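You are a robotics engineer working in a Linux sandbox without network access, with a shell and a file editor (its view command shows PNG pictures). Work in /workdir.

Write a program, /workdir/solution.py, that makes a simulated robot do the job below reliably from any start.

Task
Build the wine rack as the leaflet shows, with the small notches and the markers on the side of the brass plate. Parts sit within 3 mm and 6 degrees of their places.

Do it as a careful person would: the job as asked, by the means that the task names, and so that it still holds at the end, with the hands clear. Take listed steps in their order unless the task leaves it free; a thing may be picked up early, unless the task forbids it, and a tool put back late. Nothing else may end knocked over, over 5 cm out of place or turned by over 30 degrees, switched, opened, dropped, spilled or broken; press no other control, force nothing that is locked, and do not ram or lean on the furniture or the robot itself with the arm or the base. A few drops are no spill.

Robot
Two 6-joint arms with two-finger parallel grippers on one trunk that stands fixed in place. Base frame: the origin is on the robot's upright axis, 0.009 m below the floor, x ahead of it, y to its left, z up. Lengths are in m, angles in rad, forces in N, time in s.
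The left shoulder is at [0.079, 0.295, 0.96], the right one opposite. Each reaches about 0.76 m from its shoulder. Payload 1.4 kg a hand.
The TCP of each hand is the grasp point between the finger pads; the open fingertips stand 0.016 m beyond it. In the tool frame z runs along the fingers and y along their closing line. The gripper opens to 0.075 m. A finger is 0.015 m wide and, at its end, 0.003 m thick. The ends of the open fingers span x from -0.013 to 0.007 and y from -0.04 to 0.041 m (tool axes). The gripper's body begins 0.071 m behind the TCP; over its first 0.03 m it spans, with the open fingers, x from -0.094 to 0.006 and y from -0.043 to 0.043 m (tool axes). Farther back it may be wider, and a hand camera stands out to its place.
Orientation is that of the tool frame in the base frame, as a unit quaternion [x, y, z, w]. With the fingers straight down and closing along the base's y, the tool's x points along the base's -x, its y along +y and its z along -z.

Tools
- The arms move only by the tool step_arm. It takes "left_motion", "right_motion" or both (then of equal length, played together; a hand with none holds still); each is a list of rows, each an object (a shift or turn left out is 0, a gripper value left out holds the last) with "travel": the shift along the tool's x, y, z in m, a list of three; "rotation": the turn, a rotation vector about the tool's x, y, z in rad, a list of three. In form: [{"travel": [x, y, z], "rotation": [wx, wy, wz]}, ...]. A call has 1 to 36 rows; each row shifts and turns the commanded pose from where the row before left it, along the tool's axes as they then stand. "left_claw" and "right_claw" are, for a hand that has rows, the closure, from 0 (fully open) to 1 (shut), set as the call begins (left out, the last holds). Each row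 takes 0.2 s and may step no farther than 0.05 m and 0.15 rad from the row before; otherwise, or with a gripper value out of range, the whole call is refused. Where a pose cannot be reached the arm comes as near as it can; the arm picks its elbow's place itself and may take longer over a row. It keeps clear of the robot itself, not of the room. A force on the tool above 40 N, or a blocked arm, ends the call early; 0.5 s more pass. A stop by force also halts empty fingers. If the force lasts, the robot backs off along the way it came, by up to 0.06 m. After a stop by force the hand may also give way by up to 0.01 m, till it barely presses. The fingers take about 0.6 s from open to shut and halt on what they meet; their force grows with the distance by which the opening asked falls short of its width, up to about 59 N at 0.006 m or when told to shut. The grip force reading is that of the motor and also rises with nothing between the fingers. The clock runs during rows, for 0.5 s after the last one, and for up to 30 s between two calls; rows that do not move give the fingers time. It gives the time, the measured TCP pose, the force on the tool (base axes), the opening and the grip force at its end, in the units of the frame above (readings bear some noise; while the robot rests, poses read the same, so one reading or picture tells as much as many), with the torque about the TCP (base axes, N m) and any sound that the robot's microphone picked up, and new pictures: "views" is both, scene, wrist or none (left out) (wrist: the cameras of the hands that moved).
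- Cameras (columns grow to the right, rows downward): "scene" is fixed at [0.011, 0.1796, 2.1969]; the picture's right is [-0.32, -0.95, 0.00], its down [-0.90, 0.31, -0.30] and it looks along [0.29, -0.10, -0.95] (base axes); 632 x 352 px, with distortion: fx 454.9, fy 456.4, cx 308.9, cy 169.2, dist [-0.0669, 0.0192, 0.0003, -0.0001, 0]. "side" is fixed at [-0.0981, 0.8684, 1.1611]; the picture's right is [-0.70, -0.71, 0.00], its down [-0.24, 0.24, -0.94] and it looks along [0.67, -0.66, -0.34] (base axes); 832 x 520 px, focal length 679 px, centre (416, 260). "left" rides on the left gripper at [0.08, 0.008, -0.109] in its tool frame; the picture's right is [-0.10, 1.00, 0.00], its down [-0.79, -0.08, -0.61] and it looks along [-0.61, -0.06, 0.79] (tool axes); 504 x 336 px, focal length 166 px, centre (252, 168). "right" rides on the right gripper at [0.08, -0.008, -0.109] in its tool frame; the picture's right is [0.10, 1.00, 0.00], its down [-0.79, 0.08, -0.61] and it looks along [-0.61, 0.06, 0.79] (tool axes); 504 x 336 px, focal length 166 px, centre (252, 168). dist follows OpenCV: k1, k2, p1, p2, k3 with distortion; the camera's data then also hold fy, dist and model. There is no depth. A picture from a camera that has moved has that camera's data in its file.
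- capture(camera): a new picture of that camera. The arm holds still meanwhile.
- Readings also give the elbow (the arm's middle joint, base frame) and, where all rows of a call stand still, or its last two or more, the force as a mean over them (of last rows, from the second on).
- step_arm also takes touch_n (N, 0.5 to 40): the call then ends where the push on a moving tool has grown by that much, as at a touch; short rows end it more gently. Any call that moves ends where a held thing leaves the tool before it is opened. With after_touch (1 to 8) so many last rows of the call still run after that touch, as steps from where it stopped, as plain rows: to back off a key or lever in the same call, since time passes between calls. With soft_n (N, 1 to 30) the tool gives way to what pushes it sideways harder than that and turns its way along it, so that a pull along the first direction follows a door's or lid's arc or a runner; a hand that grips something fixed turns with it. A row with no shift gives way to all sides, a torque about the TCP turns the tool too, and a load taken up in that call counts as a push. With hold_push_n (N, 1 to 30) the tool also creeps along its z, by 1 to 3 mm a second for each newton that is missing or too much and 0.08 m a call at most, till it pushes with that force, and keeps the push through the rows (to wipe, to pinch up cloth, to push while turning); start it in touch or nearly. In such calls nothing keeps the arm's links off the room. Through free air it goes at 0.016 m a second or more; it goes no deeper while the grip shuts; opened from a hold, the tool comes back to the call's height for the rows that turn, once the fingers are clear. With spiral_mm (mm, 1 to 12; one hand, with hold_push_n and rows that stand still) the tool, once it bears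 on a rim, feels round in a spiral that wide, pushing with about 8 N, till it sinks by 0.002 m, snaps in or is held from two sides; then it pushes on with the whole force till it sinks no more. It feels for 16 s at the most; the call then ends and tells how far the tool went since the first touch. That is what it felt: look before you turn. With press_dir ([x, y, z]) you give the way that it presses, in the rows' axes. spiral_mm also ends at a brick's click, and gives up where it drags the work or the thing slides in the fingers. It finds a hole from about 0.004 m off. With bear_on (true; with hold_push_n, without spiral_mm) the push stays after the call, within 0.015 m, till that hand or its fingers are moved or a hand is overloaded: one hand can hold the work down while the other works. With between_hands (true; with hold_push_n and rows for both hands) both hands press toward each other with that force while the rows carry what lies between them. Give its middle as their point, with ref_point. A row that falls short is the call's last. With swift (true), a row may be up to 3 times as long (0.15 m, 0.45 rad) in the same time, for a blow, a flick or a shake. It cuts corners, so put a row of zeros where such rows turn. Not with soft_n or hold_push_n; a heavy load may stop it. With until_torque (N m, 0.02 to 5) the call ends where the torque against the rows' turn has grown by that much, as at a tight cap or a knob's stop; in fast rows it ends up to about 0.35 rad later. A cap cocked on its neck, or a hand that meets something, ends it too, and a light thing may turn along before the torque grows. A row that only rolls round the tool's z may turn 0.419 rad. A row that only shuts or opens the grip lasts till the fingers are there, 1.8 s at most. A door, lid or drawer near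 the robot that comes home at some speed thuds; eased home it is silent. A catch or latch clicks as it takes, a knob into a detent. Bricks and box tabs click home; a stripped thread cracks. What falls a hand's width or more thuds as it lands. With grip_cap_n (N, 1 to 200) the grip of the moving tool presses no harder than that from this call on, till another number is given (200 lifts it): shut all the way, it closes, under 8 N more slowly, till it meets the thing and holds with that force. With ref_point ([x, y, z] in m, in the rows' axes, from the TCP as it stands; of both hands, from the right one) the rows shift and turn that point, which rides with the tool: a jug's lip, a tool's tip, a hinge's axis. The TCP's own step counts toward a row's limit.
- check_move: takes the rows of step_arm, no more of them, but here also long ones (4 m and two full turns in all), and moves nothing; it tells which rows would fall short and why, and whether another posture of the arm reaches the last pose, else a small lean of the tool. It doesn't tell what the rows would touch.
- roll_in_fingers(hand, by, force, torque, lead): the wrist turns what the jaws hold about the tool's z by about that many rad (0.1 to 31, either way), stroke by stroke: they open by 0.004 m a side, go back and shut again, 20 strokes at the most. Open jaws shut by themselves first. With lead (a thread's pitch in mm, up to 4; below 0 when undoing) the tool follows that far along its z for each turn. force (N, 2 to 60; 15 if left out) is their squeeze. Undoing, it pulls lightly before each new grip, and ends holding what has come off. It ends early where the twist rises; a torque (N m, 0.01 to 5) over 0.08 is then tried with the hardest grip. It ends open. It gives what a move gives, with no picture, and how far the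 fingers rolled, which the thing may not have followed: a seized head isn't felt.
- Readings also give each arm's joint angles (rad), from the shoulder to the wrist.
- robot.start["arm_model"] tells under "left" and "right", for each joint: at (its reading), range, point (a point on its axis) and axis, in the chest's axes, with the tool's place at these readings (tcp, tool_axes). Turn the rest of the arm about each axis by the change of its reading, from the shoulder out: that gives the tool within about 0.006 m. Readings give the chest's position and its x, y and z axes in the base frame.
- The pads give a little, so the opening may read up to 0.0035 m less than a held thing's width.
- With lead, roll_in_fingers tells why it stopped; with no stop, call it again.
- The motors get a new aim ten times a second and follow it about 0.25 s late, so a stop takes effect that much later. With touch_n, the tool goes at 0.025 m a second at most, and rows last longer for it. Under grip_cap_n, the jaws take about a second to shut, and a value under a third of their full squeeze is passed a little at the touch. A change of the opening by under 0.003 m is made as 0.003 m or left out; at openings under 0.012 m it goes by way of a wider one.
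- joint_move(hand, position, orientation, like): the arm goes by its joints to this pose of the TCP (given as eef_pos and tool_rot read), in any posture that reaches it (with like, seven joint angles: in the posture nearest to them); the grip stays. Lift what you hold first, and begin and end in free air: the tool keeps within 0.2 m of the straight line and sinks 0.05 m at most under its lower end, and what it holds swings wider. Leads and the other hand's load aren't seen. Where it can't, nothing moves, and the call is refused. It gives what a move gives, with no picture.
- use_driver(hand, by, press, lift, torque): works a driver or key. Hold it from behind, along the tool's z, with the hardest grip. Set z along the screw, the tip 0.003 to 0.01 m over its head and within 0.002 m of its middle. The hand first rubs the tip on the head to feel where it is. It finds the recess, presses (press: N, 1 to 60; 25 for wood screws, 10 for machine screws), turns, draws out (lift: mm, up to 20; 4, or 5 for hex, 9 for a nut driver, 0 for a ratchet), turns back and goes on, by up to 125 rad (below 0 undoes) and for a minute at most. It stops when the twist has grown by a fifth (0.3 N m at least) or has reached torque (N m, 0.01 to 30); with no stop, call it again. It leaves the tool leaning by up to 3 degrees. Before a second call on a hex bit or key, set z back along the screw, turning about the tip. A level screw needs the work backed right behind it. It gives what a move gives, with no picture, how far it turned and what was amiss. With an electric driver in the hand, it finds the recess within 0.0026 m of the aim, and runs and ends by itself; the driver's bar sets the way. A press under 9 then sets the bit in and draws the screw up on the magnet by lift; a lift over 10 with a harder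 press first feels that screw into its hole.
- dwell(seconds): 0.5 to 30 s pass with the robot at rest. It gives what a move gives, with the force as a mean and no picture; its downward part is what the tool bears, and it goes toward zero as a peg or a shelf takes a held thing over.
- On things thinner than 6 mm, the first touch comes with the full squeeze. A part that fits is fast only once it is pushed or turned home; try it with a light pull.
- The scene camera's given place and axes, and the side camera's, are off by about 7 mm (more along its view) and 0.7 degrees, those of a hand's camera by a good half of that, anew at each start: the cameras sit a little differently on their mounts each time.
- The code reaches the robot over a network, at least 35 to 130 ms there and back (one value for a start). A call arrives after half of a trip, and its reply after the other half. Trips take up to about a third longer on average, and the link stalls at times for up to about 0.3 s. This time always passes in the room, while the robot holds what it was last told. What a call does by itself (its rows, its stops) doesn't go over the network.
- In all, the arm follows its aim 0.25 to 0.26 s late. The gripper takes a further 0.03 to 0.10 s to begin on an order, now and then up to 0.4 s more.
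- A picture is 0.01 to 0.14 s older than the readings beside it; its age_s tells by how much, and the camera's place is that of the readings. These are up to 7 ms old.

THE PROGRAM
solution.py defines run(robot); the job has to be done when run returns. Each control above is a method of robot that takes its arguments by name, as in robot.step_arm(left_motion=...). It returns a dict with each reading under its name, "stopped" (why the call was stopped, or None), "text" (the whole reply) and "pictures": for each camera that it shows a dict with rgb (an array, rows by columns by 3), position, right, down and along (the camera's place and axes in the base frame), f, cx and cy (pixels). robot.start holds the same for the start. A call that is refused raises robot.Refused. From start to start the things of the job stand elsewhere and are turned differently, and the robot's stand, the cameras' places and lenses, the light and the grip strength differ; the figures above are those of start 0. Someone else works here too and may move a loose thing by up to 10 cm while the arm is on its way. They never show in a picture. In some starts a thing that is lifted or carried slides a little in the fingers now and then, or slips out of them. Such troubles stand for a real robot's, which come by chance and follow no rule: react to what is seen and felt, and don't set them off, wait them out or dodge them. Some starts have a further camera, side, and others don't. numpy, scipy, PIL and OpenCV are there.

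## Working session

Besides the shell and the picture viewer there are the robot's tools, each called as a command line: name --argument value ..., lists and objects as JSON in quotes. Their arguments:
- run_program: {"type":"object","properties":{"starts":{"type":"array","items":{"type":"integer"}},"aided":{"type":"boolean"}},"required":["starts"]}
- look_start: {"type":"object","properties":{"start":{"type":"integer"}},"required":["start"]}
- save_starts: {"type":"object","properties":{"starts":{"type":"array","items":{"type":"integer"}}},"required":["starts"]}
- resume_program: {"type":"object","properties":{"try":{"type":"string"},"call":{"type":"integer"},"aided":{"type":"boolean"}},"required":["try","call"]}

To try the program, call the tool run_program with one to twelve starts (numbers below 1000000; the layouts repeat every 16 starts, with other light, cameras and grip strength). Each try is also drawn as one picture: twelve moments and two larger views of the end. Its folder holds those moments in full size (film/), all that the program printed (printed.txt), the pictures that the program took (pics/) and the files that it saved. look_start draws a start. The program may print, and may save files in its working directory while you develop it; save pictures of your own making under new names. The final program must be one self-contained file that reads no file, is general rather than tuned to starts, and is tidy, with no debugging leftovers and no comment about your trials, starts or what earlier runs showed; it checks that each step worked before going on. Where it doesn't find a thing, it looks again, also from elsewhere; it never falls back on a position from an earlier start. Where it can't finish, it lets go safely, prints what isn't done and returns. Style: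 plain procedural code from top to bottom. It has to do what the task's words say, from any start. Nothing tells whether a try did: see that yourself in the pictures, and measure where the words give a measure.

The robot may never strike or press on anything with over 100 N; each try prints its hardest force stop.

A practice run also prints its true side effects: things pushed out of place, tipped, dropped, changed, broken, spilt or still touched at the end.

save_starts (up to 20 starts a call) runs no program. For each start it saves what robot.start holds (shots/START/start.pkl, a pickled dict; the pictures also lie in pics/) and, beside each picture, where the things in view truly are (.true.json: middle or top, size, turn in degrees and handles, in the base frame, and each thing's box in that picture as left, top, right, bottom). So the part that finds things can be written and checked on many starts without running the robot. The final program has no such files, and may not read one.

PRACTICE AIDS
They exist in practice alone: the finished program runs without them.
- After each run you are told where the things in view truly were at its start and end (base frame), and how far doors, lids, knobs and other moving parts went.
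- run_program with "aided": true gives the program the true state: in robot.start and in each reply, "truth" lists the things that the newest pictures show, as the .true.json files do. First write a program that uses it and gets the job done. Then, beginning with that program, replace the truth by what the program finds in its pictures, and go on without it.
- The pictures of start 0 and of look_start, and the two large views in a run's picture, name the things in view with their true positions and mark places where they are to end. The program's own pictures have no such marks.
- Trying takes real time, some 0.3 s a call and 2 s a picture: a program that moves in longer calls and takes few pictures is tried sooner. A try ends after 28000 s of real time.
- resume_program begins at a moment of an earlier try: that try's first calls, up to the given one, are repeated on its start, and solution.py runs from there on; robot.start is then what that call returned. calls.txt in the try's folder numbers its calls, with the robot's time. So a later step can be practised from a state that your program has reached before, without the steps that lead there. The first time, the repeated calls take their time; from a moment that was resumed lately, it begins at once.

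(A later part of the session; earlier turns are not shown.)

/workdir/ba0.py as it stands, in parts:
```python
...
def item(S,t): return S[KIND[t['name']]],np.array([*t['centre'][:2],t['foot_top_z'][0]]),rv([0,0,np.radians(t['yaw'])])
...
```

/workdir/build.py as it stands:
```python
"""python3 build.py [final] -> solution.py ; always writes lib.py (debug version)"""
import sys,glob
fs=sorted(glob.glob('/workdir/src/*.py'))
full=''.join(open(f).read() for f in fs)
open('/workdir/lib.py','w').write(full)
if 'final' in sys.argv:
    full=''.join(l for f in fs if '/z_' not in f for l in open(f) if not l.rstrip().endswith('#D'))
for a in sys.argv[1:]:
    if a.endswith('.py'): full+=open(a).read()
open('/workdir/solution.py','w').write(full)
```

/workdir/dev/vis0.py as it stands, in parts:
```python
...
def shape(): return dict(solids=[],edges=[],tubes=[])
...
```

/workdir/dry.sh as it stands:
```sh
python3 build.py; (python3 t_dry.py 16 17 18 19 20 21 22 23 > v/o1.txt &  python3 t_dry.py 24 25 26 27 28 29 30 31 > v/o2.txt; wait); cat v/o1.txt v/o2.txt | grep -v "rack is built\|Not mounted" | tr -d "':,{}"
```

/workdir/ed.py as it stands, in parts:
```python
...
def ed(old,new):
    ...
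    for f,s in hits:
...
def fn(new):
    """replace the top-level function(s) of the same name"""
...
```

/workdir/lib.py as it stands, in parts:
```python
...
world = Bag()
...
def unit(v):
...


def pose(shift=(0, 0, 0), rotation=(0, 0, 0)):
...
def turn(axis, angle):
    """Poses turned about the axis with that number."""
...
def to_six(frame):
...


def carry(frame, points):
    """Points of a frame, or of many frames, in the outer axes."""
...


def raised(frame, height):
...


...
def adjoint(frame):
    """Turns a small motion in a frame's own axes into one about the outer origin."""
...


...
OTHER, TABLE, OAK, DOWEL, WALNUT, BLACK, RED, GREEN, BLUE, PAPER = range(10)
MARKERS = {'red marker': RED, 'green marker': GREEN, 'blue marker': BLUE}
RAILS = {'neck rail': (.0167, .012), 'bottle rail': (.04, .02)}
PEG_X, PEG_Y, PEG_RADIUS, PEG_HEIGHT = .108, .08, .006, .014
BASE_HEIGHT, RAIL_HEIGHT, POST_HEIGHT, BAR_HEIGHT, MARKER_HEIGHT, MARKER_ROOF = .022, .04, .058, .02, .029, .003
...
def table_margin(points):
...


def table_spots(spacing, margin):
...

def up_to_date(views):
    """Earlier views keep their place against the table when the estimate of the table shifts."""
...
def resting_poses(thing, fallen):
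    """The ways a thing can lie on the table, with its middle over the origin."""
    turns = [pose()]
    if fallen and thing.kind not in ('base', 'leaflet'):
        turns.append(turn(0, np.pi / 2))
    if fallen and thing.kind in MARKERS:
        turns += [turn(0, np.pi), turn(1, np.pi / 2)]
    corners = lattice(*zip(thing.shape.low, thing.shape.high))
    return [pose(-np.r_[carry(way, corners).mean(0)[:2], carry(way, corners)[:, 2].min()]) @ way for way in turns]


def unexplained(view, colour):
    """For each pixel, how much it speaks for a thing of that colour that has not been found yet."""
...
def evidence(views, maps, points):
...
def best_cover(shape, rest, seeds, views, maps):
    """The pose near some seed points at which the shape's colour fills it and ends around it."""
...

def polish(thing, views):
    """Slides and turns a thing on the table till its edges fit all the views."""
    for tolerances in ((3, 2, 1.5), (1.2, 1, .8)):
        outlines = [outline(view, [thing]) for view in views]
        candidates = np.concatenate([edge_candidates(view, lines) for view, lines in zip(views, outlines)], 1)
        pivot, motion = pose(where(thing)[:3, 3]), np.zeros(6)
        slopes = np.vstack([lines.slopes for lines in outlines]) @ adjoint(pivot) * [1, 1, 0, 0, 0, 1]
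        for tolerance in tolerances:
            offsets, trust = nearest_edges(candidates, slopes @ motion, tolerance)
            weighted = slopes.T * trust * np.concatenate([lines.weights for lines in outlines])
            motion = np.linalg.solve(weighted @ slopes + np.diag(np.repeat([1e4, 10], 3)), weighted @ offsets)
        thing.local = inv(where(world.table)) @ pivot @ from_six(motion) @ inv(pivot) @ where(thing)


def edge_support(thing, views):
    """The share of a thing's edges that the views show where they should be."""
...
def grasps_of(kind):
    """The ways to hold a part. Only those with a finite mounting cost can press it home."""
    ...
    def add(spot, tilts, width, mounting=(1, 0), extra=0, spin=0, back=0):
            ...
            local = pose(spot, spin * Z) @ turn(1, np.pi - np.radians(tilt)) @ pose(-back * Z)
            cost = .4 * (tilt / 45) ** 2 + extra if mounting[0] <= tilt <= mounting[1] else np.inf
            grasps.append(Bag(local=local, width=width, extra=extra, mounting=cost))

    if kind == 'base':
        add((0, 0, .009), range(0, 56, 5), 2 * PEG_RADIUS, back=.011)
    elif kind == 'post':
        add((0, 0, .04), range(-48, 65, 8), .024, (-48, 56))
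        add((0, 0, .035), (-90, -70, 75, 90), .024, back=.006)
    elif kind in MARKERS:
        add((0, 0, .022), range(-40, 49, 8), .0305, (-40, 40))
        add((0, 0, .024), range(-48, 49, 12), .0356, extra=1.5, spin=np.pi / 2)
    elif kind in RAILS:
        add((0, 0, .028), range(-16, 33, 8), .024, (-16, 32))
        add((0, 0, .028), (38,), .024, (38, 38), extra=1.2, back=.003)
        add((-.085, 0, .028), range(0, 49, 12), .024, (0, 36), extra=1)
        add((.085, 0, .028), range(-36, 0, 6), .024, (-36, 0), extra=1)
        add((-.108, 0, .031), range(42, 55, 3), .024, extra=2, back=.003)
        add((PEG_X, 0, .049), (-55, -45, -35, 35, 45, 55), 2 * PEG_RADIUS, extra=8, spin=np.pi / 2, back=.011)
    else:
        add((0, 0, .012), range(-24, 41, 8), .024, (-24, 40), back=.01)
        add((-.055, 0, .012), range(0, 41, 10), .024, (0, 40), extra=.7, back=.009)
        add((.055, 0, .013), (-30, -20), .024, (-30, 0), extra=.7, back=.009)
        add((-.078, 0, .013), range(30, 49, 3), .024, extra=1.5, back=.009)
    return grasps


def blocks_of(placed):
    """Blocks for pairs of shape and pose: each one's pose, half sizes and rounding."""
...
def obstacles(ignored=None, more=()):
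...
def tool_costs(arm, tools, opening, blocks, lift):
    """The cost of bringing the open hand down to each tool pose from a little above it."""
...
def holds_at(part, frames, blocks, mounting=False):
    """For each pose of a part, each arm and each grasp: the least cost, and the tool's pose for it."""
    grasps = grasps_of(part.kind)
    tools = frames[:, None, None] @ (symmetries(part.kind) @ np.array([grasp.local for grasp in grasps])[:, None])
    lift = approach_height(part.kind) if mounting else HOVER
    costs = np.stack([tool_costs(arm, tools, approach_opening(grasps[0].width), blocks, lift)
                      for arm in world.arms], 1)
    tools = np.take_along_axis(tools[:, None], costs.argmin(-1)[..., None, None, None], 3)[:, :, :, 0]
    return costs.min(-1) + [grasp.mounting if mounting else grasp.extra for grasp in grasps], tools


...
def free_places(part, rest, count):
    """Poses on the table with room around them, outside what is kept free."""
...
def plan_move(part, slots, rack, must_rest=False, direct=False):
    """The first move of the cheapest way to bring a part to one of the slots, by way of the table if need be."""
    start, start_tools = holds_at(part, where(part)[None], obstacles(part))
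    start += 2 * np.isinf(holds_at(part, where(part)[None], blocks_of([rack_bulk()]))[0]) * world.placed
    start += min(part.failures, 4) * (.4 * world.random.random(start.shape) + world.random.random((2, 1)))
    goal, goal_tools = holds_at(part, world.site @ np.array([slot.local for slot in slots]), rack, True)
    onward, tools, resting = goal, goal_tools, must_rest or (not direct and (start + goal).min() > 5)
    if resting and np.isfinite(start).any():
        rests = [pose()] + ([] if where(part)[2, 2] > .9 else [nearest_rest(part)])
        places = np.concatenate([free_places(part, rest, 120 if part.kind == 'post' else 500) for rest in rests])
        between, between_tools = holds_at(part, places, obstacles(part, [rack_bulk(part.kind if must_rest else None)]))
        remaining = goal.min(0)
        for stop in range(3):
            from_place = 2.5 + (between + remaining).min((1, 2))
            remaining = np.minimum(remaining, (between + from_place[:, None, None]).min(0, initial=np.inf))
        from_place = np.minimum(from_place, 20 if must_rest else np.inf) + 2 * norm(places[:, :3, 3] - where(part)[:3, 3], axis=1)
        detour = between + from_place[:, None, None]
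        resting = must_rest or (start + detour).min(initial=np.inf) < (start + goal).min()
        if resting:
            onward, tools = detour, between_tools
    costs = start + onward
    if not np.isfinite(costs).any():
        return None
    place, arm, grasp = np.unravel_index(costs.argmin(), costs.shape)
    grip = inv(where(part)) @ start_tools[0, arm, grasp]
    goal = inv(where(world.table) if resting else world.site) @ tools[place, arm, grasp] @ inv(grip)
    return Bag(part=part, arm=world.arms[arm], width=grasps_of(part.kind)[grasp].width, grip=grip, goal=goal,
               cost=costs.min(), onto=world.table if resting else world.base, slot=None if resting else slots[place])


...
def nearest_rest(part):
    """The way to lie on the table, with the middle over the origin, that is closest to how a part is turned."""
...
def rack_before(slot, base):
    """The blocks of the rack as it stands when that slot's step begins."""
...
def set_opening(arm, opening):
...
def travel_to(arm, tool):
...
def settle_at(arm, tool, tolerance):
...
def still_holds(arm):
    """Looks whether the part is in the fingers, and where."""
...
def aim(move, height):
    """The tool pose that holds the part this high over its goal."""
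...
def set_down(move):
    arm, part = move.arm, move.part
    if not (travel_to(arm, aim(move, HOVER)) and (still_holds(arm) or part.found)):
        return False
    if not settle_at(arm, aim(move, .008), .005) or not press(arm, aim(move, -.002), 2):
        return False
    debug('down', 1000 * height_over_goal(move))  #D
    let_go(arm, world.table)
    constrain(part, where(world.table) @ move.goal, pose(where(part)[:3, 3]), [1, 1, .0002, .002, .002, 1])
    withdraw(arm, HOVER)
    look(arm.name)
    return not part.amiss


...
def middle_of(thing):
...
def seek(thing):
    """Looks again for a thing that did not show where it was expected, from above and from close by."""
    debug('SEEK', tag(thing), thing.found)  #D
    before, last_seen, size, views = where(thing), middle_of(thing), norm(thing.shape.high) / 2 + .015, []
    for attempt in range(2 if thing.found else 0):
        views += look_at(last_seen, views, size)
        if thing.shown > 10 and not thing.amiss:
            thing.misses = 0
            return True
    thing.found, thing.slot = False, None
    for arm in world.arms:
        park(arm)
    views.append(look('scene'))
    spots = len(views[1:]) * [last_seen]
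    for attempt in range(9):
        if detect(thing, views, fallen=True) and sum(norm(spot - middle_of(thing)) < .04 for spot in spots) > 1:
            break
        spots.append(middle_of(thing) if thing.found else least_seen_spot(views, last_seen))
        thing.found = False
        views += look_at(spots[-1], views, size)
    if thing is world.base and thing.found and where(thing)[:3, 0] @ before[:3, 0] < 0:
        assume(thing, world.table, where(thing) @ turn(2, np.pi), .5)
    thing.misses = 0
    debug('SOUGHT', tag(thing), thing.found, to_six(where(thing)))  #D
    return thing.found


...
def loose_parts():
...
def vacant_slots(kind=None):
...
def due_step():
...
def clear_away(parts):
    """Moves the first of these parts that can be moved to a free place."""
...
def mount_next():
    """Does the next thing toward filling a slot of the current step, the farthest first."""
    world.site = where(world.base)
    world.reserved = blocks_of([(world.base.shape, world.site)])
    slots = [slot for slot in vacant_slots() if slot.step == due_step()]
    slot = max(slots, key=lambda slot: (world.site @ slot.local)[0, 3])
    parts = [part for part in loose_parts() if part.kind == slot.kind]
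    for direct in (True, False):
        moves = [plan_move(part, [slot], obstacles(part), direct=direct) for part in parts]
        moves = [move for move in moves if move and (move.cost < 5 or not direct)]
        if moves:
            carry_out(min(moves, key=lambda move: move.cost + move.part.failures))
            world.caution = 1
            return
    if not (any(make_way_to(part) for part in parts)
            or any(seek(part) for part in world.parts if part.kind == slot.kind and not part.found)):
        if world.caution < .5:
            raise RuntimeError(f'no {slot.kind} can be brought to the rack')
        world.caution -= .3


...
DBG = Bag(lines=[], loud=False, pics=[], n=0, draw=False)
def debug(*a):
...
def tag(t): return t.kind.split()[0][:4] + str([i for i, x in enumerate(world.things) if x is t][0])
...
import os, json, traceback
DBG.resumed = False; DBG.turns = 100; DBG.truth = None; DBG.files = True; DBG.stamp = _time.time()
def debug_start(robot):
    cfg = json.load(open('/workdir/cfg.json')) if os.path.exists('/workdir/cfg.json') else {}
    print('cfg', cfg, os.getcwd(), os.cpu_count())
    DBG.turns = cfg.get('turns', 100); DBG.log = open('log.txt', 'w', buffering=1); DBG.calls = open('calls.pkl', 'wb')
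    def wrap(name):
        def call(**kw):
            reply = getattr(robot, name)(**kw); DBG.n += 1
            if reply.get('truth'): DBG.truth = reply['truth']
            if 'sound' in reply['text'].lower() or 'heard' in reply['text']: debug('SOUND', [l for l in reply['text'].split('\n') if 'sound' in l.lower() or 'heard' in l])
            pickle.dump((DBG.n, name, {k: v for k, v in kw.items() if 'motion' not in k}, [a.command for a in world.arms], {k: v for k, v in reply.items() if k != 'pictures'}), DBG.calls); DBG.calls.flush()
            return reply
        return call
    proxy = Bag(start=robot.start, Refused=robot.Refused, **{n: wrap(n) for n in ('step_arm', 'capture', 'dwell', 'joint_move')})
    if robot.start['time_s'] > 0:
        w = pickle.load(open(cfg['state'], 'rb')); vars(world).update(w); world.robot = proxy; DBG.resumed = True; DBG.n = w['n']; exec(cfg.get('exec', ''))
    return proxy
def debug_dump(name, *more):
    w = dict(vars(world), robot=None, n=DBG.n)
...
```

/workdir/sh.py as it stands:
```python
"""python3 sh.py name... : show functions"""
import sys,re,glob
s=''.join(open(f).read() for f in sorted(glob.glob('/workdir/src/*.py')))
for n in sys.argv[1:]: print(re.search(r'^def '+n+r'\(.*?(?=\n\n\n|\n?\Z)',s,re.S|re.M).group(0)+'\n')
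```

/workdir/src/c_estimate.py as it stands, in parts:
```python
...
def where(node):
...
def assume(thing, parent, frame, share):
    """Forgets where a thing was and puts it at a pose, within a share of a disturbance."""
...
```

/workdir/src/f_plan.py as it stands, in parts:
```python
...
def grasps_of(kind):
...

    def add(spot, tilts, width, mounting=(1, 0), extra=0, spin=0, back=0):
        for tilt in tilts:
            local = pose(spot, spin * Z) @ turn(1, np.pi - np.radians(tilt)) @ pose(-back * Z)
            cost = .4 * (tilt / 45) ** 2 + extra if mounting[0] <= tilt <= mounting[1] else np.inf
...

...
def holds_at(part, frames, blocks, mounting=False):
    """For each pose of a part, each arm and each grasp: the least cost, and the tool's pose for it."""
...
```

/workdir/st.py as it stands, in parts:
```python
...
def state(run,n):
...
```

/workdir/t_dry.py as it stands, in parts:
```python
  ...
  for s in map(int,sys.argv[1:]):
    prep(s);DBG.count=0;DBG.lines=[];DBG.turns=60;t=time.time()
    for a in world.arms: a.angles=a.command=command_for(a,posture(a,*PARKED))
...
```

View /workdir/v/a.jpg

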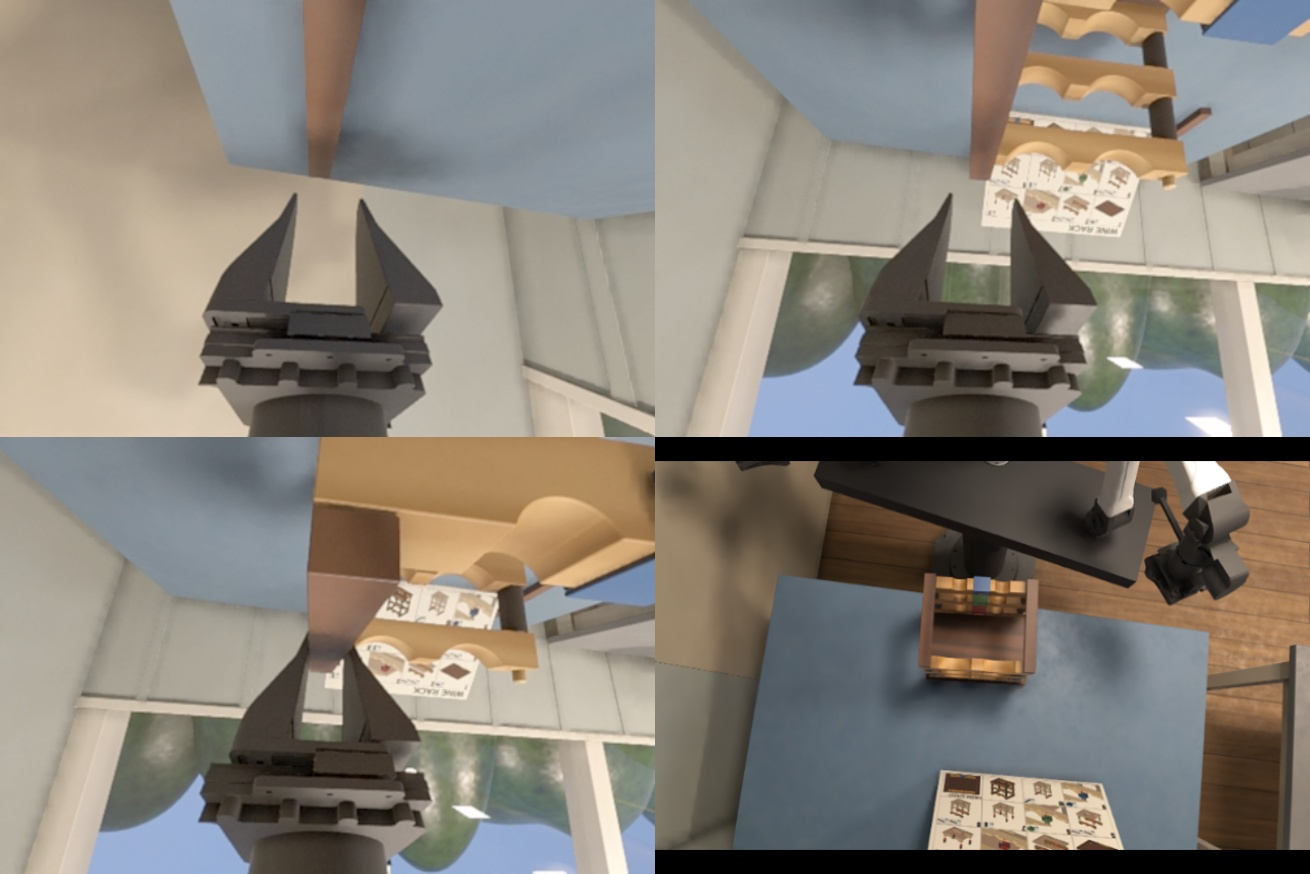

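```bash
cd /workdir && cat > e1.py <<'E'
from ed import *
ed('''        add((0, 0, .024), range(-48, 49, 12), .0356, extra=1.5, spin=np.pi / 2)
''','''        add((0, 0, .024), range(-48, 49, 12), .0356, extra=1.5, spin=np.pi / 2)
        add((0, 0, .021), (-60, -45, 45, 60), .0356, extra=6, spin=np.pi / 2, back=.008)
        add((0, 0, .016), (-150, -135, -120, -60, -45, 45, 60, 120, 135, 150), .0305, extra=6, back=.01)
''')
ed('''        add((PEG_X, 0, .049), (-55, -45, -35, 35, 45, 55), 2 * PEG_RADIUS, extra=8, spin=np.pi / 2, back=.011)
''','''        for end in (-PEG_X, PEG_X):
            add((end, 0, .05), (-60, -48, -36, 36, 48, 60), 2 * PEG_RADIUS, extra=8, spin=np.pi / 2, back=.012)
''')
ed('''        rests = [pose()] + ([] if where(part)[2, 2] > .9 else [nearest_rest(part)])
        places = np.concatenate([free_places(part, rest, 120 if part.kind == 'post' else 500) for rest in rests])
''','''        places = np.concatenate([free_places(part, rest, 120 if part.kind == 'post' else 500)
                                 for rest in resting_poses(part, where(part)[2, 2] < .9)])
''')
fn('''def best_cover(shape, rest, rise, seeds, views, maps):
    """The pose near some seed points at which the shape's colour fills it and ends around it."""
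    ring = np.clip(1.3 * turn(2, np.arange(16) * np.pi / 8)[:, :3, 0], -1, 1)
    ring *= carry(rest, shape.edges[:, :3]).max(0) + .014
    spread = np.array([0, 0, rise, .9 if shape.colour == PAPER else np.pi, 10 * rise])
    guesses = world.random.uniform(-spread, spread, (3000, 5))
    guesses[:, :3] += seeds[world.random.integers(len(seeds), size=3000)] + rise * Z
    for step in np.array([3, 2, 1.5, 1, .5, .3]) * (.004 + .04 * shape.high[1]):
        frames = pose(guesses[:, :3]) @ turn(2, guesses[:, 3]) @ turn(1, guesses[:, 4])
        inside = carry(frames @ rest, shape.inside)
        merits = np.where(table_margin(inside) > 0, evidence(views, maps, inside), -1).mean(1)
        merits -= .7 * np.maximum(evidence(views, maps, carry(frames, ring)) + .1, 0).mean(1)
        leaders = guesses[np.argsort(-merits)[:20]]
        scatter = step * np.array([1, 1, rise > 0, .5 / norm(shape.high), (rise > 0) / norm(shape.high)])
        guesses = np.vstack([leaders, np.repeat(leaders, 20, 0) + world.random.normal(size=(400, 5)) * scatter])
    return merits.max(), frames[merits.argmax()]


def placements(thing, rest, rise, spots, views, maps):
    """Fits of a thing that lies in one way, flat on the table or about so much higher on something else."""
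    hints = evidence(views, maps, spots + carry(rest, thing.shape.inside).mean(0) + rise * Z)
    if hints.max() <= .15:
        return
    merit, frame = best_cover(thing.shape, rest, rise, spots[hints > max(.15, .3 * hints.max())], views, maps)
    quarters = (0, 1, 2, 3) if thing.kind in MARKERS else (0, 2)
    for quarter in quarters[:len(quarters) // 2 if rest[2, 2] > .9 else None] if merit > .1 else ():
        assume(thing, world.table, frame @ turn(2, quarter * np.pi / 2) @ rest, .5)
        polish(thing, views, rise > 0)
        yield Bag(support=edge_support(thing, views) - 5 * rise, merit=merit, frame=where(thing), rise=rise)


def detect(thing, views, fallen=False):
    """Seeks a thing all over the table by its colour, and accepts it where its edges show too."""
    maps = [unexplained(view, thing.shape.colour) for view in up_to_date(views)]
    spots = table_spots(.005 + .04 * thing.shape.high[1], .004)
    for attempt in range(5):
        fits = [fit for rest in resting_poses(thing, fallen) for rise in (0, .025)[:1 + fallen]
                for fit in placements(thing, rest, rise, spots, views, maps)]
        thing.found = False
        if not fits:
            break
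        best = max(fits, key=lambda fit: fit.support + .3 * fit.merit)
        debug('detect', thing.kind, best.support, best.merit, best.rise, to_six(best.frame), fallen and np.round([f.support for f in fits], 2))  #D
        if best.support > .52 - .25 * best.merit:
            assume(thing, world.table, best.frame, .5)
            world.covariance[thing.span, thing.span] += np.diag(np.repeat([.08, 1], 3) * best.rise) ** 2
            break
        spots = spots[norm((spots - carry(best.frame, thing.shape.middle))[:, :2], axis=1) > .03]
    return thing.found''')
ed('''def polish(thing, views):
    """Slides and turns a thing on the table till its edges fit all the views."""''','''def polish(thing, views, aloft):
    """Slides and turns a thing till its edges fit all the views."""''')
ed("@ adjoint(pivot) * [1, 1, 0, 0, 0, 1]","@ adjoint(pivot) * [1, 1, aloft, aloft, aloft, 1]")
ed("    if fallen and thing.kind not in ('base', 'leaflet'):\n","    if fallen:\n")
ed("detect(thing, views, fallen=True)","detect(thing, views, thing is not world.base)")
ed('''    slots = [slot for slot in vacant_slots() if slot.step == due_step()]
''','''    if clear_away([part for part in loose_parts() if part.parent is world.table and part.failures < 6
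                   and (abs(carry(inv(world.site), middle_of(part))[0]) < world.base.shape.high)[:2].all()]):
        return
    slots = [slot for slot in vacant_slots() if slot.step == due_step()]
''')
ed('''    if not settle_at(arm, aim(move, .008), .005) or not press''','''    if debug_drop(move): return still_holds(arm)  #D
    if not settle_at(arm, aim(move, .008), .005) or not press''')
ed("def debug_dump(",'''def debug_drop(move):
    arm, part = move.arm, move.part; k = part.kind.split()[-1]
    if k not in DBG.drops: return False
    DBG.drops.remove(k); rng = np.random.default_rng(int(1e6 * where(arm)[0, 3]))
    for i in range(300):
        frame = where(part); mid = pose(middle_of(part)); to = mid.copy()
        if i < 100 and rng.random() < .35: to[:2, 3] = where(world.base)[:2, 3] + rng.uniform(-.1, .1, 2); to[2, 3] += .03
        spin = pose(rotation=frame[:3, 0] * rng.choice([-.9, .9]) if k == 'rail' else rng.uniform(.8, 1.4) * unit(rng.normal(size=3) * [1, 1, 0]))
        tool = to @ turn(2, rng.normal() * .3) @ spin @ inv(mid) @ where(arm)
        if np.isfinite(tool_costs(arm, tool[None], .05, obstacles(part), .01))[0] and travel_to(arm, tool): break
    set_opening(arm, .07); travel_to(arm, raised(tool, .03)); set_opening(arm, 0); debug('THROWN', tag(part), to[:3, 3])
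    return True
def debug_dump(''')
ed("DBG.turns = cfg.get('turns', 100);","DBG.turns = cfg.get('turns', 100); DBG.drops = cfg.get('drops', []);")
ed("DBG.resumed = False; DBG.turns = 100;","DBG.resumed = False; DBG.drops = []; DBG.turns = 100;")
E
python3 e1.py; python3 build.py; python3 sh.py resting_poses; cat > t_fall.py <<'E'
from st import *
rng=np.random.default_rng(1)
for kind in ('post','neck rail','red marker'):
  for ri in range(1,4 if 'marker' in kind else 2):
    out=[]
    for i in range(8):
        run='019_start%d'%[32,33,35,36,37,38,40,41][i];n=sorted(int(f[-8:-4]) for f in glob.glob(f'runs/{run}/state*'))[0];state(run,n);world.caution=1
        world.reserved=blocks_of([(world.base.shape,world.site)])
        p=[t for t in world.parts if t.kind==kind][0];rest=resting_poses(p,True)[ri]
        f=free_places(p,rest,50);f=f[rng.integers(len(f))];assume(p,world.table,f,.5);s=[]
        for k in range(5):
            slot=vacant_slots(kind)[0];m=plan_move(p,[slot],rack_before(slot,world.site))
            if not m: s.append('X');break
            s.append(round(m.cost))
            if m.slot: break
            assume(p,world.table,where(world.table)@m.goal,.5)
        out.append((round(min(norm(f[:2,3]-a.shoulder[:2,3]) for a in world.arms),2).item(),s))
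    print(kind,ri,out,flush=True)
E
time python3 t_fall.py
```

```text
added placements
def resting_poses(thing, fallen):
    """The ways a thing can lie on the table, with its middle over the origin."""
    turns = [pose()]
    if fallen:
        turns.append(turn(0, np.pi / 2))
    if fallen and thing.kind in MARKERS:
        turns += [turn(0, np.pi), turn(1, np.pi / 2)]
    corners = lattice(*zip(thing.shape.low, thing.shape.high))
    return [pose(-np.r_[carry(way, corners).mean(0)[:2], carry(way, corners)[:, 2].min()]) @ way for way in turns]

post 1 [(0.56, ['X']), (0.52, ['X']), (0.41, ['X']), (0.54, ['X']), (0.47, ['X']), (0.57, ['X']), (0.26, ['X']), (0.43, ['X'])]Traceback (most recent call last):
  File "/workdir/t_fall.py", line 10, in <module>
    f=free_places(p,rest,50);f=f[rng.integers(len(f))];assume(p,world.table,f,.5);s=[]
                                 ~~~~~~~~~~~~^^^^^^^^
  File "numpy/random/_generator.pyx", line 677, in numpy.random._generator.Generator.integers
  File "numpy/random/_bounded_integers.pyx", line 1334, in numpy.random._bounded_integers._rand_int64
ValueError: high <= 0

real	0m4.481s
user	0m4.263s
sys	0m0.212s
```

```bash
cd /workdir && cat > e1.py <<'E'
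from ed import *
ed('''        add((0, 0, .035), (-90, -70, 75, 90), .024, back=.006)
''','''        add((0, 0, .035), range(-120, -29, 15), .024, extra=4, back=.01)
        add((0, 0, .035), range(45, 91, 15), .024, extra=4, back=.0145)
''')
ed('''            add((end, 0, .05), (-60, -48, -36, 36, 48, 60), 2 * PEG_RADIUS, extra=8, spin=np.pi / 2, back=.012)
''','''            add((end, 0, .048), (-60, -45, -30), 2 * PEG_RADIUS, extra=8, spin=np.pi / 2, back=.01)
            add((end, 0, .047), (45, 60), 2 * PEG_RADIUS, extra=9, spin=np.pi / 2, back=.0145)
''')
E
python3 e1.py; python3 build.py; sed -i 's/f=free_places(p,rest,50);/f=free_places(p,rest,500);/' t_fall.py; time python3 t_fall.py
```

```text
post 1 [(0.47, [24, 12, 1]), (0.3, [23, 12, 1]), (0.41, [24, 12, 1]), (0.43, [12, 1]), (0.25, [24, 12, 1]), (0.51, ['X']), (0.59, [14, 1]), (0.53, [12, 1])]
neck rail 1 [(0.59, [41, 21, 1]), (0.48, ['X']), (0.41, ['X']), (0.57, ['X']), (0.36, [23, 1]), (0.2, [23, 1]), (0.58, ['X']), (0.62, [21, 1])]
red marker 1 [(0.41, ['X']), (0.34, ['X']), (0.46, ['X']), (0.48, ['X']), (0.37, ['X']), (0.32, ['X']), (0.3, ['X']), (0.26, ['X'])]
red marker 2 [(0.53, ['X']), (0.34, ['X']), (0.26, ['X']), (0.42, ['X']), (0.36, ['X']), (0.33, ['X']), (0.3, ['X']), (0.54, ['X'])]
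red marker 3 [(0.5, ['X']), (0.43, ['X']), (0.38, ['X']), (0.56, ['X']), (0.38, ['X']), (0.36, ['X']), (0.58, ['X']), (0.49, ['X'])]
real	0m40.819s
user	0m39.688s
sys	0m1.107s
```

```bash
cd /workdir && cat > e1.py <<'E'
from ed import *
ed("extra=0, spin=0, back=0):","extra=0, spin=0 * Z, back=0):")
ed("local = pose(spot, spin * Z) @ turn","local = pose(spot, np.pi / 2 * spin) @ turn")
import re
s=open('src/f_plan.py').read().replace('spin=np.pi / 2','spin=Z');open('src/f_plan.py','w').write(s)
ed('''        for end in (-PEG_X, PEG_X):
''','''        add((0, 0, .02), (0, 15, 30), RAIL_HEIGHT, extra=8, spin=X, back=.009)
        for end in (-PEG_X, PEG_X):
''')
E
python3 e1.py; python3 build.py; cat > t_f2.py <<'E'
from st import *
state('019_start35',36);world.caution=1;world.reserved=blocks_of([(world.base.shape,world.site)])
p=[t for t in world.parts if t.kind=='red marker'][0]
for rest in resting_poses(p,True):
    f=free_places(p,rest,100);c=holds_at(p,f,obstacles(p))[0];print(len(f),np.isfinite(c).any(1).sum(0))
slot=vacant_slots(p.kind)[0];print(holds_at(p,(world.site@slot.local)[None],rack_before(slot,world.site),True)[0])
E
python3 t_f2.py
```

```text
100 [32 41 61 67 77 83 86 87 83 78 61 49  0 46 62 77 83 85 87 73 64  0  0 65  0  0  0  0  0  0 51  0  0  0  0]
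100 [ 0  0  0  0  0  0  0  0  0  0  0  0  0  0  0  0  0  0  0  0  0 48 29  0 28  0  0  0  0  0  0  0  0  0  0]
100 [ 0  0  0  0  0  0  0  0  0  0  0  0  0  0  0  0  0  0  0  0  0  0  0  0  0 78 44  0  0  0  0  0  0  0 47]
100 [ 0  0  0  0  0  0  0  0  0  0  0  0  0  0  0  0  0  0  0  0  0  0  0  0  0  0  0 19 49 26  0 27 48 24  0]
[[[  inf   inf   inf 1.12  0.841 0.736 0.699 0.706 0.761 0.852 1.129   inf   inf   inf   inf   inf   inf   inf   inf   inf   inf   inf   inf   inf   inf   inf   inf
     inf   inf   inf   inf   inf   inf   inf   inf]
  [  inf   inf   inf 0.773 0.698 0.661 0.659 0.699 0.769 0.87  1.164   inf   inf   inf   inf   inf   inf   inf   inf   inf   inf   inf   inf   inf   inf   inf   inf
     inf   inf   inf   inf   inf   inf   inf   inf]]]
```

```bash
cd /workdir && cat > e1.py <<'E'
from ed import *
ed('''        add((0, 0, .021), (-60, -45, 45, 60), .0356, extra=6, spin=Z, back=.008)
        add((0, 0, .016), (-150, -135, -120, -60, -45, 45, 60, 120, 135, 150), .0305, extra=6, back=.01)
''','''        add((0, -.004, .023), (-60, 50, 80), .0356, extra=4, spin=Z, back=.008)
        add((-.004, 0, .02), (50, 90, 120), .0305, extra=4, back=.008)
        add((-.004, 0, .009), (140, 180), .0305, extra=4, back=.008)
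''')
ed("range(45, 91, 15), .024, extra=4, back=.0145)","(56, 64, 80), .024, extra=4, back=.013)")
ed("(45, 60), 2 * PEG_RADIUS, extra=9, spin=Z, back=.0145)","(56, 64), 2 * PEG_RADIUS, extra=8, spin=Z, back=.013)")
E
python3 e1.py; python3 build.py; time python3 t_fall.py
```

```text
post 1 [(0.47, [24, 12, 1]), (0.3, [23, 12, 1]), (0.41, [24, 12, 1]), (0.43, [12, 1]), (0.25, [24, 12, 1]), (0.51, ['X']), (0.59, [14, 1]), (0.53, [12, 1])]
neck rail 1 [(0.59, [41, 21, 1]), (0.48, ['X']), (0.41, [41, 21, 1]), (0.57, [40, 21, 1]), (0.36, [20, 1]), (0.2, [21, 1]), (0.58, ['X']), (0.62, [21, 1])]
red marker 1 [(0.41, ['X']), (0.34, [24, 12, 1]), (0.46, [24, 12, 1]), (0.48, ['X']), (0.37, [12, 1]), (0.32, [23, 12, 1]), (0.3, ['X']), (0.26, [23, 13, 1])]
red marker 2 [(0.53, ['X']), (0.34, [35, 24, 13, 1]), (0.26, [25, 13, 1]), (0.42, [35, 24, 12, 1]), (0.36, [35, 24, 13, 1]), (0.33, [24, 12, 1]), (0.3, [36, 35, 24, 13, 1]), (0.54, ['X'])]
red marker 3 [(0.5, [24, 13, 1]), (0.43, ['X']), (0.38, ['X']), (0.56, [26, 13, 1]), (0.38, ['X']), (0.36, [24, 12, 1]), (0.58, ['X']), (0.49, [24, 12, 1])]
real	0m57.868s
user	0m55.880s
sys	0m1.582s
```

```bash
cd /workdir && cat > e1.py <<'E'
from ed import *
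fn('''def grasps_of(kind):
    """The ways to hold a part. Those with a finite mounting cost can press it home; the costliest are for righting it."""
    grasps = []

    def add(spot, tilts, width, mounting=(1, 0), extra=0, quarter_turn=0 * Z, back=0):
        for tilt in tilts:
            local = pose(spot, np.pi / 2 * quarter_turn) @ turn(1, np.pi - np.radians(tilt)) @ pose(-back * Z)
            cost = .4 * (tilt / 45) ** 2 + extra if mounting[0] <= tilt <= mounting[1] else np.inf
            grasps.append(Bag(local=local, width=width, extra=extra, mounting=cost))

    if kind == 'base':
        add((0, 0, .009), range(0, 56, 5), 2 * PEG_RADIUS, back=.011)
    elif kind == 'post':
        add((0, 0, .04), range(-48, 65, 8), .024, (-48, 56))
        add((0, 0, .035), (-120, -90, -65, -45, -35, 50, 58, 66, 90, 115, 135), .024, extra=5, back=.0115)
    elif kind in MARKERS:
        add((0, 0, .022), range(-40, 49, 8), .0305, (-40, 40))
        add((0, 0, .024), range(-48, 49, 12), .0356, extra=1.5, quarter_turn=Z)
        add((0, 0, .016), range(0, 360, 10), .0305, extra=5, back=.013)
        add((0, 0, .021), range(-130, 131, 10), .0356, extra=5, quarter_turn=Z, back=.013)
    elif kind in RAILS:
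        add((0, 0, .028), range(-16, 33, 8), .024, (-16, 32))
        add((0, 0, .028), (38,), .024, (38, 38), extra=1.2, back=.003)
        add((-.085, 0, .028), range(0, 49, 12), .024, (0, 36), extra=1)
        add((.085, 0, .028), range(-36, 0, 6), .024, (-36, 0), extra=1)
        add((-PEG_X, 0, .031), range(42, 55, 3), .024, extra=2, back=.003)
        for side in (-1, 1):
            add((0, 0, .02), (0, 15, 30, 40), RAIL_HEIGHT, extra=8, quarter_turn=side * X, back=.01)
            add((side * PEG_X, 0, .048), (-60, -45, -35, 50, 58, 66), 2 * PEG_RADIUS, extra=8, quarter_turn=Z, back=.0115)
    else:
        add((0, 0, .012), range(-24, 41, 8), .024, (-24, 40), back=.01)
        add((-.055, 0, .012), range(0, 41, 10), .024, (0, 40), extra=.7, back=.009)
        add((.055, 0, .013), (-30, -20), .024, (-30, 0), extra=.7, back=.009)
        add((-.078, 0, .013), range(30, 49, 3), .024, extra=1.5, back=.009)
    return grasps''')
E
python3 e1.py; python3 build.py; time python3 t_fall.py
```

```text
post 1 [(0.47, [28, 14, 1]), (0.3, [27, 14, 1]), (0.41, [28, 14, 1]), (0.43, [14, 1]), (0.25, ['X']), (0.51, ['X']), (0.59, [16, 1]), (0.53, [14, 1])]
neck rail 1 [(0.59, [40, 21, 1]), (0.48, [62, 63, 41, 22, 1]), (0.41, [40, 21, 1]), (0.57, [40, 21, 1]), (0.36, [20, 1]), (0.2, [21, 1]), (0.58, [41, 21, 1]), (0.62, [21, 1])]
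red marker 1 [(0.41, [15, 1]), (0.34, [27, 14, 1]), (0.46, [27, 14, 1]), (0.48, [15, 1]), (0.37, [14, 1]), (0.32, [27, 14, 1]), (0.3, [29, 15, 1]), (0.26, [27, 14, 1])]
red marker 2 [(0.53, [43, 31, 15, 1]), (0.34, [29, 14, 1]), (0.26, [29, 14, 1]), (0.42, [28, 14, 1]), (0.36, [41, 28, 14, 1]), (0.33, [28, 14, 1]), (0.3, [42, 29, 15, 1]), (0.54, [29, 14, 1])]
red marker 3 [(0.5, [28, 14, 1]), (0.43, [15, 1]), (0.38, [27, 14, 1]), (0.56, [29, 15, 1]), (0.38, [14, 1]), (0.36, [27, 14, 1]), (0.58, [15, 1]), (0.49, [15, 1])]
real	2m2.225s
user	1m55.490s
sys	0m6.113s
```

```bash
cd /workdir && cat > e1.py <<'E'
from ed import *
ed("def grasps_of(kind):","def grasps_of(kind, toppled=False):")
ed("""extra=1.5, back=.009)
    return grasps""","""extra=1.5, back=.009)
    return [grasp for grasp in grasps if toppled or grasp.extra < 5]


def is_toppled(part):
    return where(part)[2, 2] < .9""")
ed("    grasps = grasps_of(part.kind)\n","    grasps = grasps_of(part.kind, is_toppled(part))\n")
ed("resting_poses(part, where(part)[2, 2] < .9)","resting_poses(part, is_toppled(part))")
ed('''    return Bag(part=part, arm=world.arms[arm], width=grasps_of(part.kind)[grasp].width, grip=grip, goal=goal,
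               cost=costs.min(), onto=world.table if resting else world.base, slot=None if resting else slots[place])''',
'''    return Bag(part=part, arm=world.arms[arm], width=grasps_of(part.kind, is_toppled(part))[grasp].width, grip=grip,
               goal=goal, cost=costs.min(), onto=world.table if resting else world.base, slot=None if resting else slots[place])''')
E
python3 e1.py; sed -i 's/prep(s);DBG.count=0/prep(s);world.caution=1;[setattr(t,"checked_at",0) for t in world.things];DBG.count=0/' t_dry.py; sh dry.sh; echo '{"turns":13,"drops":["rail","post","marker"]}' > cfg.json
```

```text
16 45s vacant 0 MOVE 25  table  6 SLIDE 1 RAKE 0   route 0 NO ROUTE 0 FAILED 0 EXC 0
17 41s vacant 0 MOVE 25  table  6 SLIDE 1 RAKE 0   route 0 NO ROUTE 0 FAILED 0 EXC 0
18 48s vacant 0 MOVE 27  table  8 SLIDE 1 RAKE 0   route 0 NO ROUTE 0 FAILED 0 EXC 0
19 34s vacant 0 MOVE 23  table  4 SLIDE 1 RAKE 1   route 0 NO ROUTE 0 FAILED 0 EXC 0
20 46s vacant 0 MOVE 28  table  9 SLIDE 2 RAKE 0   route 0 NO ROUTE 0 FAILED 0 EXC 0
21 38s vacant 0 MOVE 24  table  5 SLIDE 1 RAKE 0   route 0 NO ROUTE 0 FAILED 0 EXC 0
22 38s vacant 0 MOVE 24  table  5 SLIDE 1 RAKE 1   route 0 NO ROUTE 0 FAILED 0 EXC 0
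23 47s vacant 0 MOVE 27  table  8 SLIDE 1 RAKE 0   route 0 NO ROUTE 0 FAILED 0 EXC 0
24 35s vacant 0 MOVE 23  table  4 SLIDE 1 RAKE 0   route 0 NO ROUTE 0 FAILED 0 EXC 0
25 52s vacant 0 MOVE 26  table  7 SLIDE 1 RAKE 0   route 1 NO ROUTE 0 FAILED 0 EXC 0
26 45s vacant 0 MOVE 27  table  8 SLIDE 1 RAKE 0   route 0 NO ROUTE 0 FAILED 0 EXC 0
27 49s vacant 0 MOVE 28  table  9 SLIDE 1 RAKE 0   route 0 NO ROUTE 0 FAILED 0 EXC 0
28 35s vacant 0 MOVE 23  table  4 SLIDE 1 RAKE 0   route 0 NO ROUTE 0 FAILED 0 EXC 0
29 39s vacant 0 MOVE 25  table  6 SLIDE 1 RAKE 0   route 0 NO ROUTE 0 FAILED 0 EXC 0
30 48s vacant 0 MOVE 26  table  7 SLIDE 1 RAKE 1   route 0 NO ROUTE 0 FAILED 0 EXC 0
31 38s vacant 0 MOVE 25  table  6 SLIDE 1 RAKE 0   route 0 NO ROUTE 0 FAILED 0 EXC 0
```

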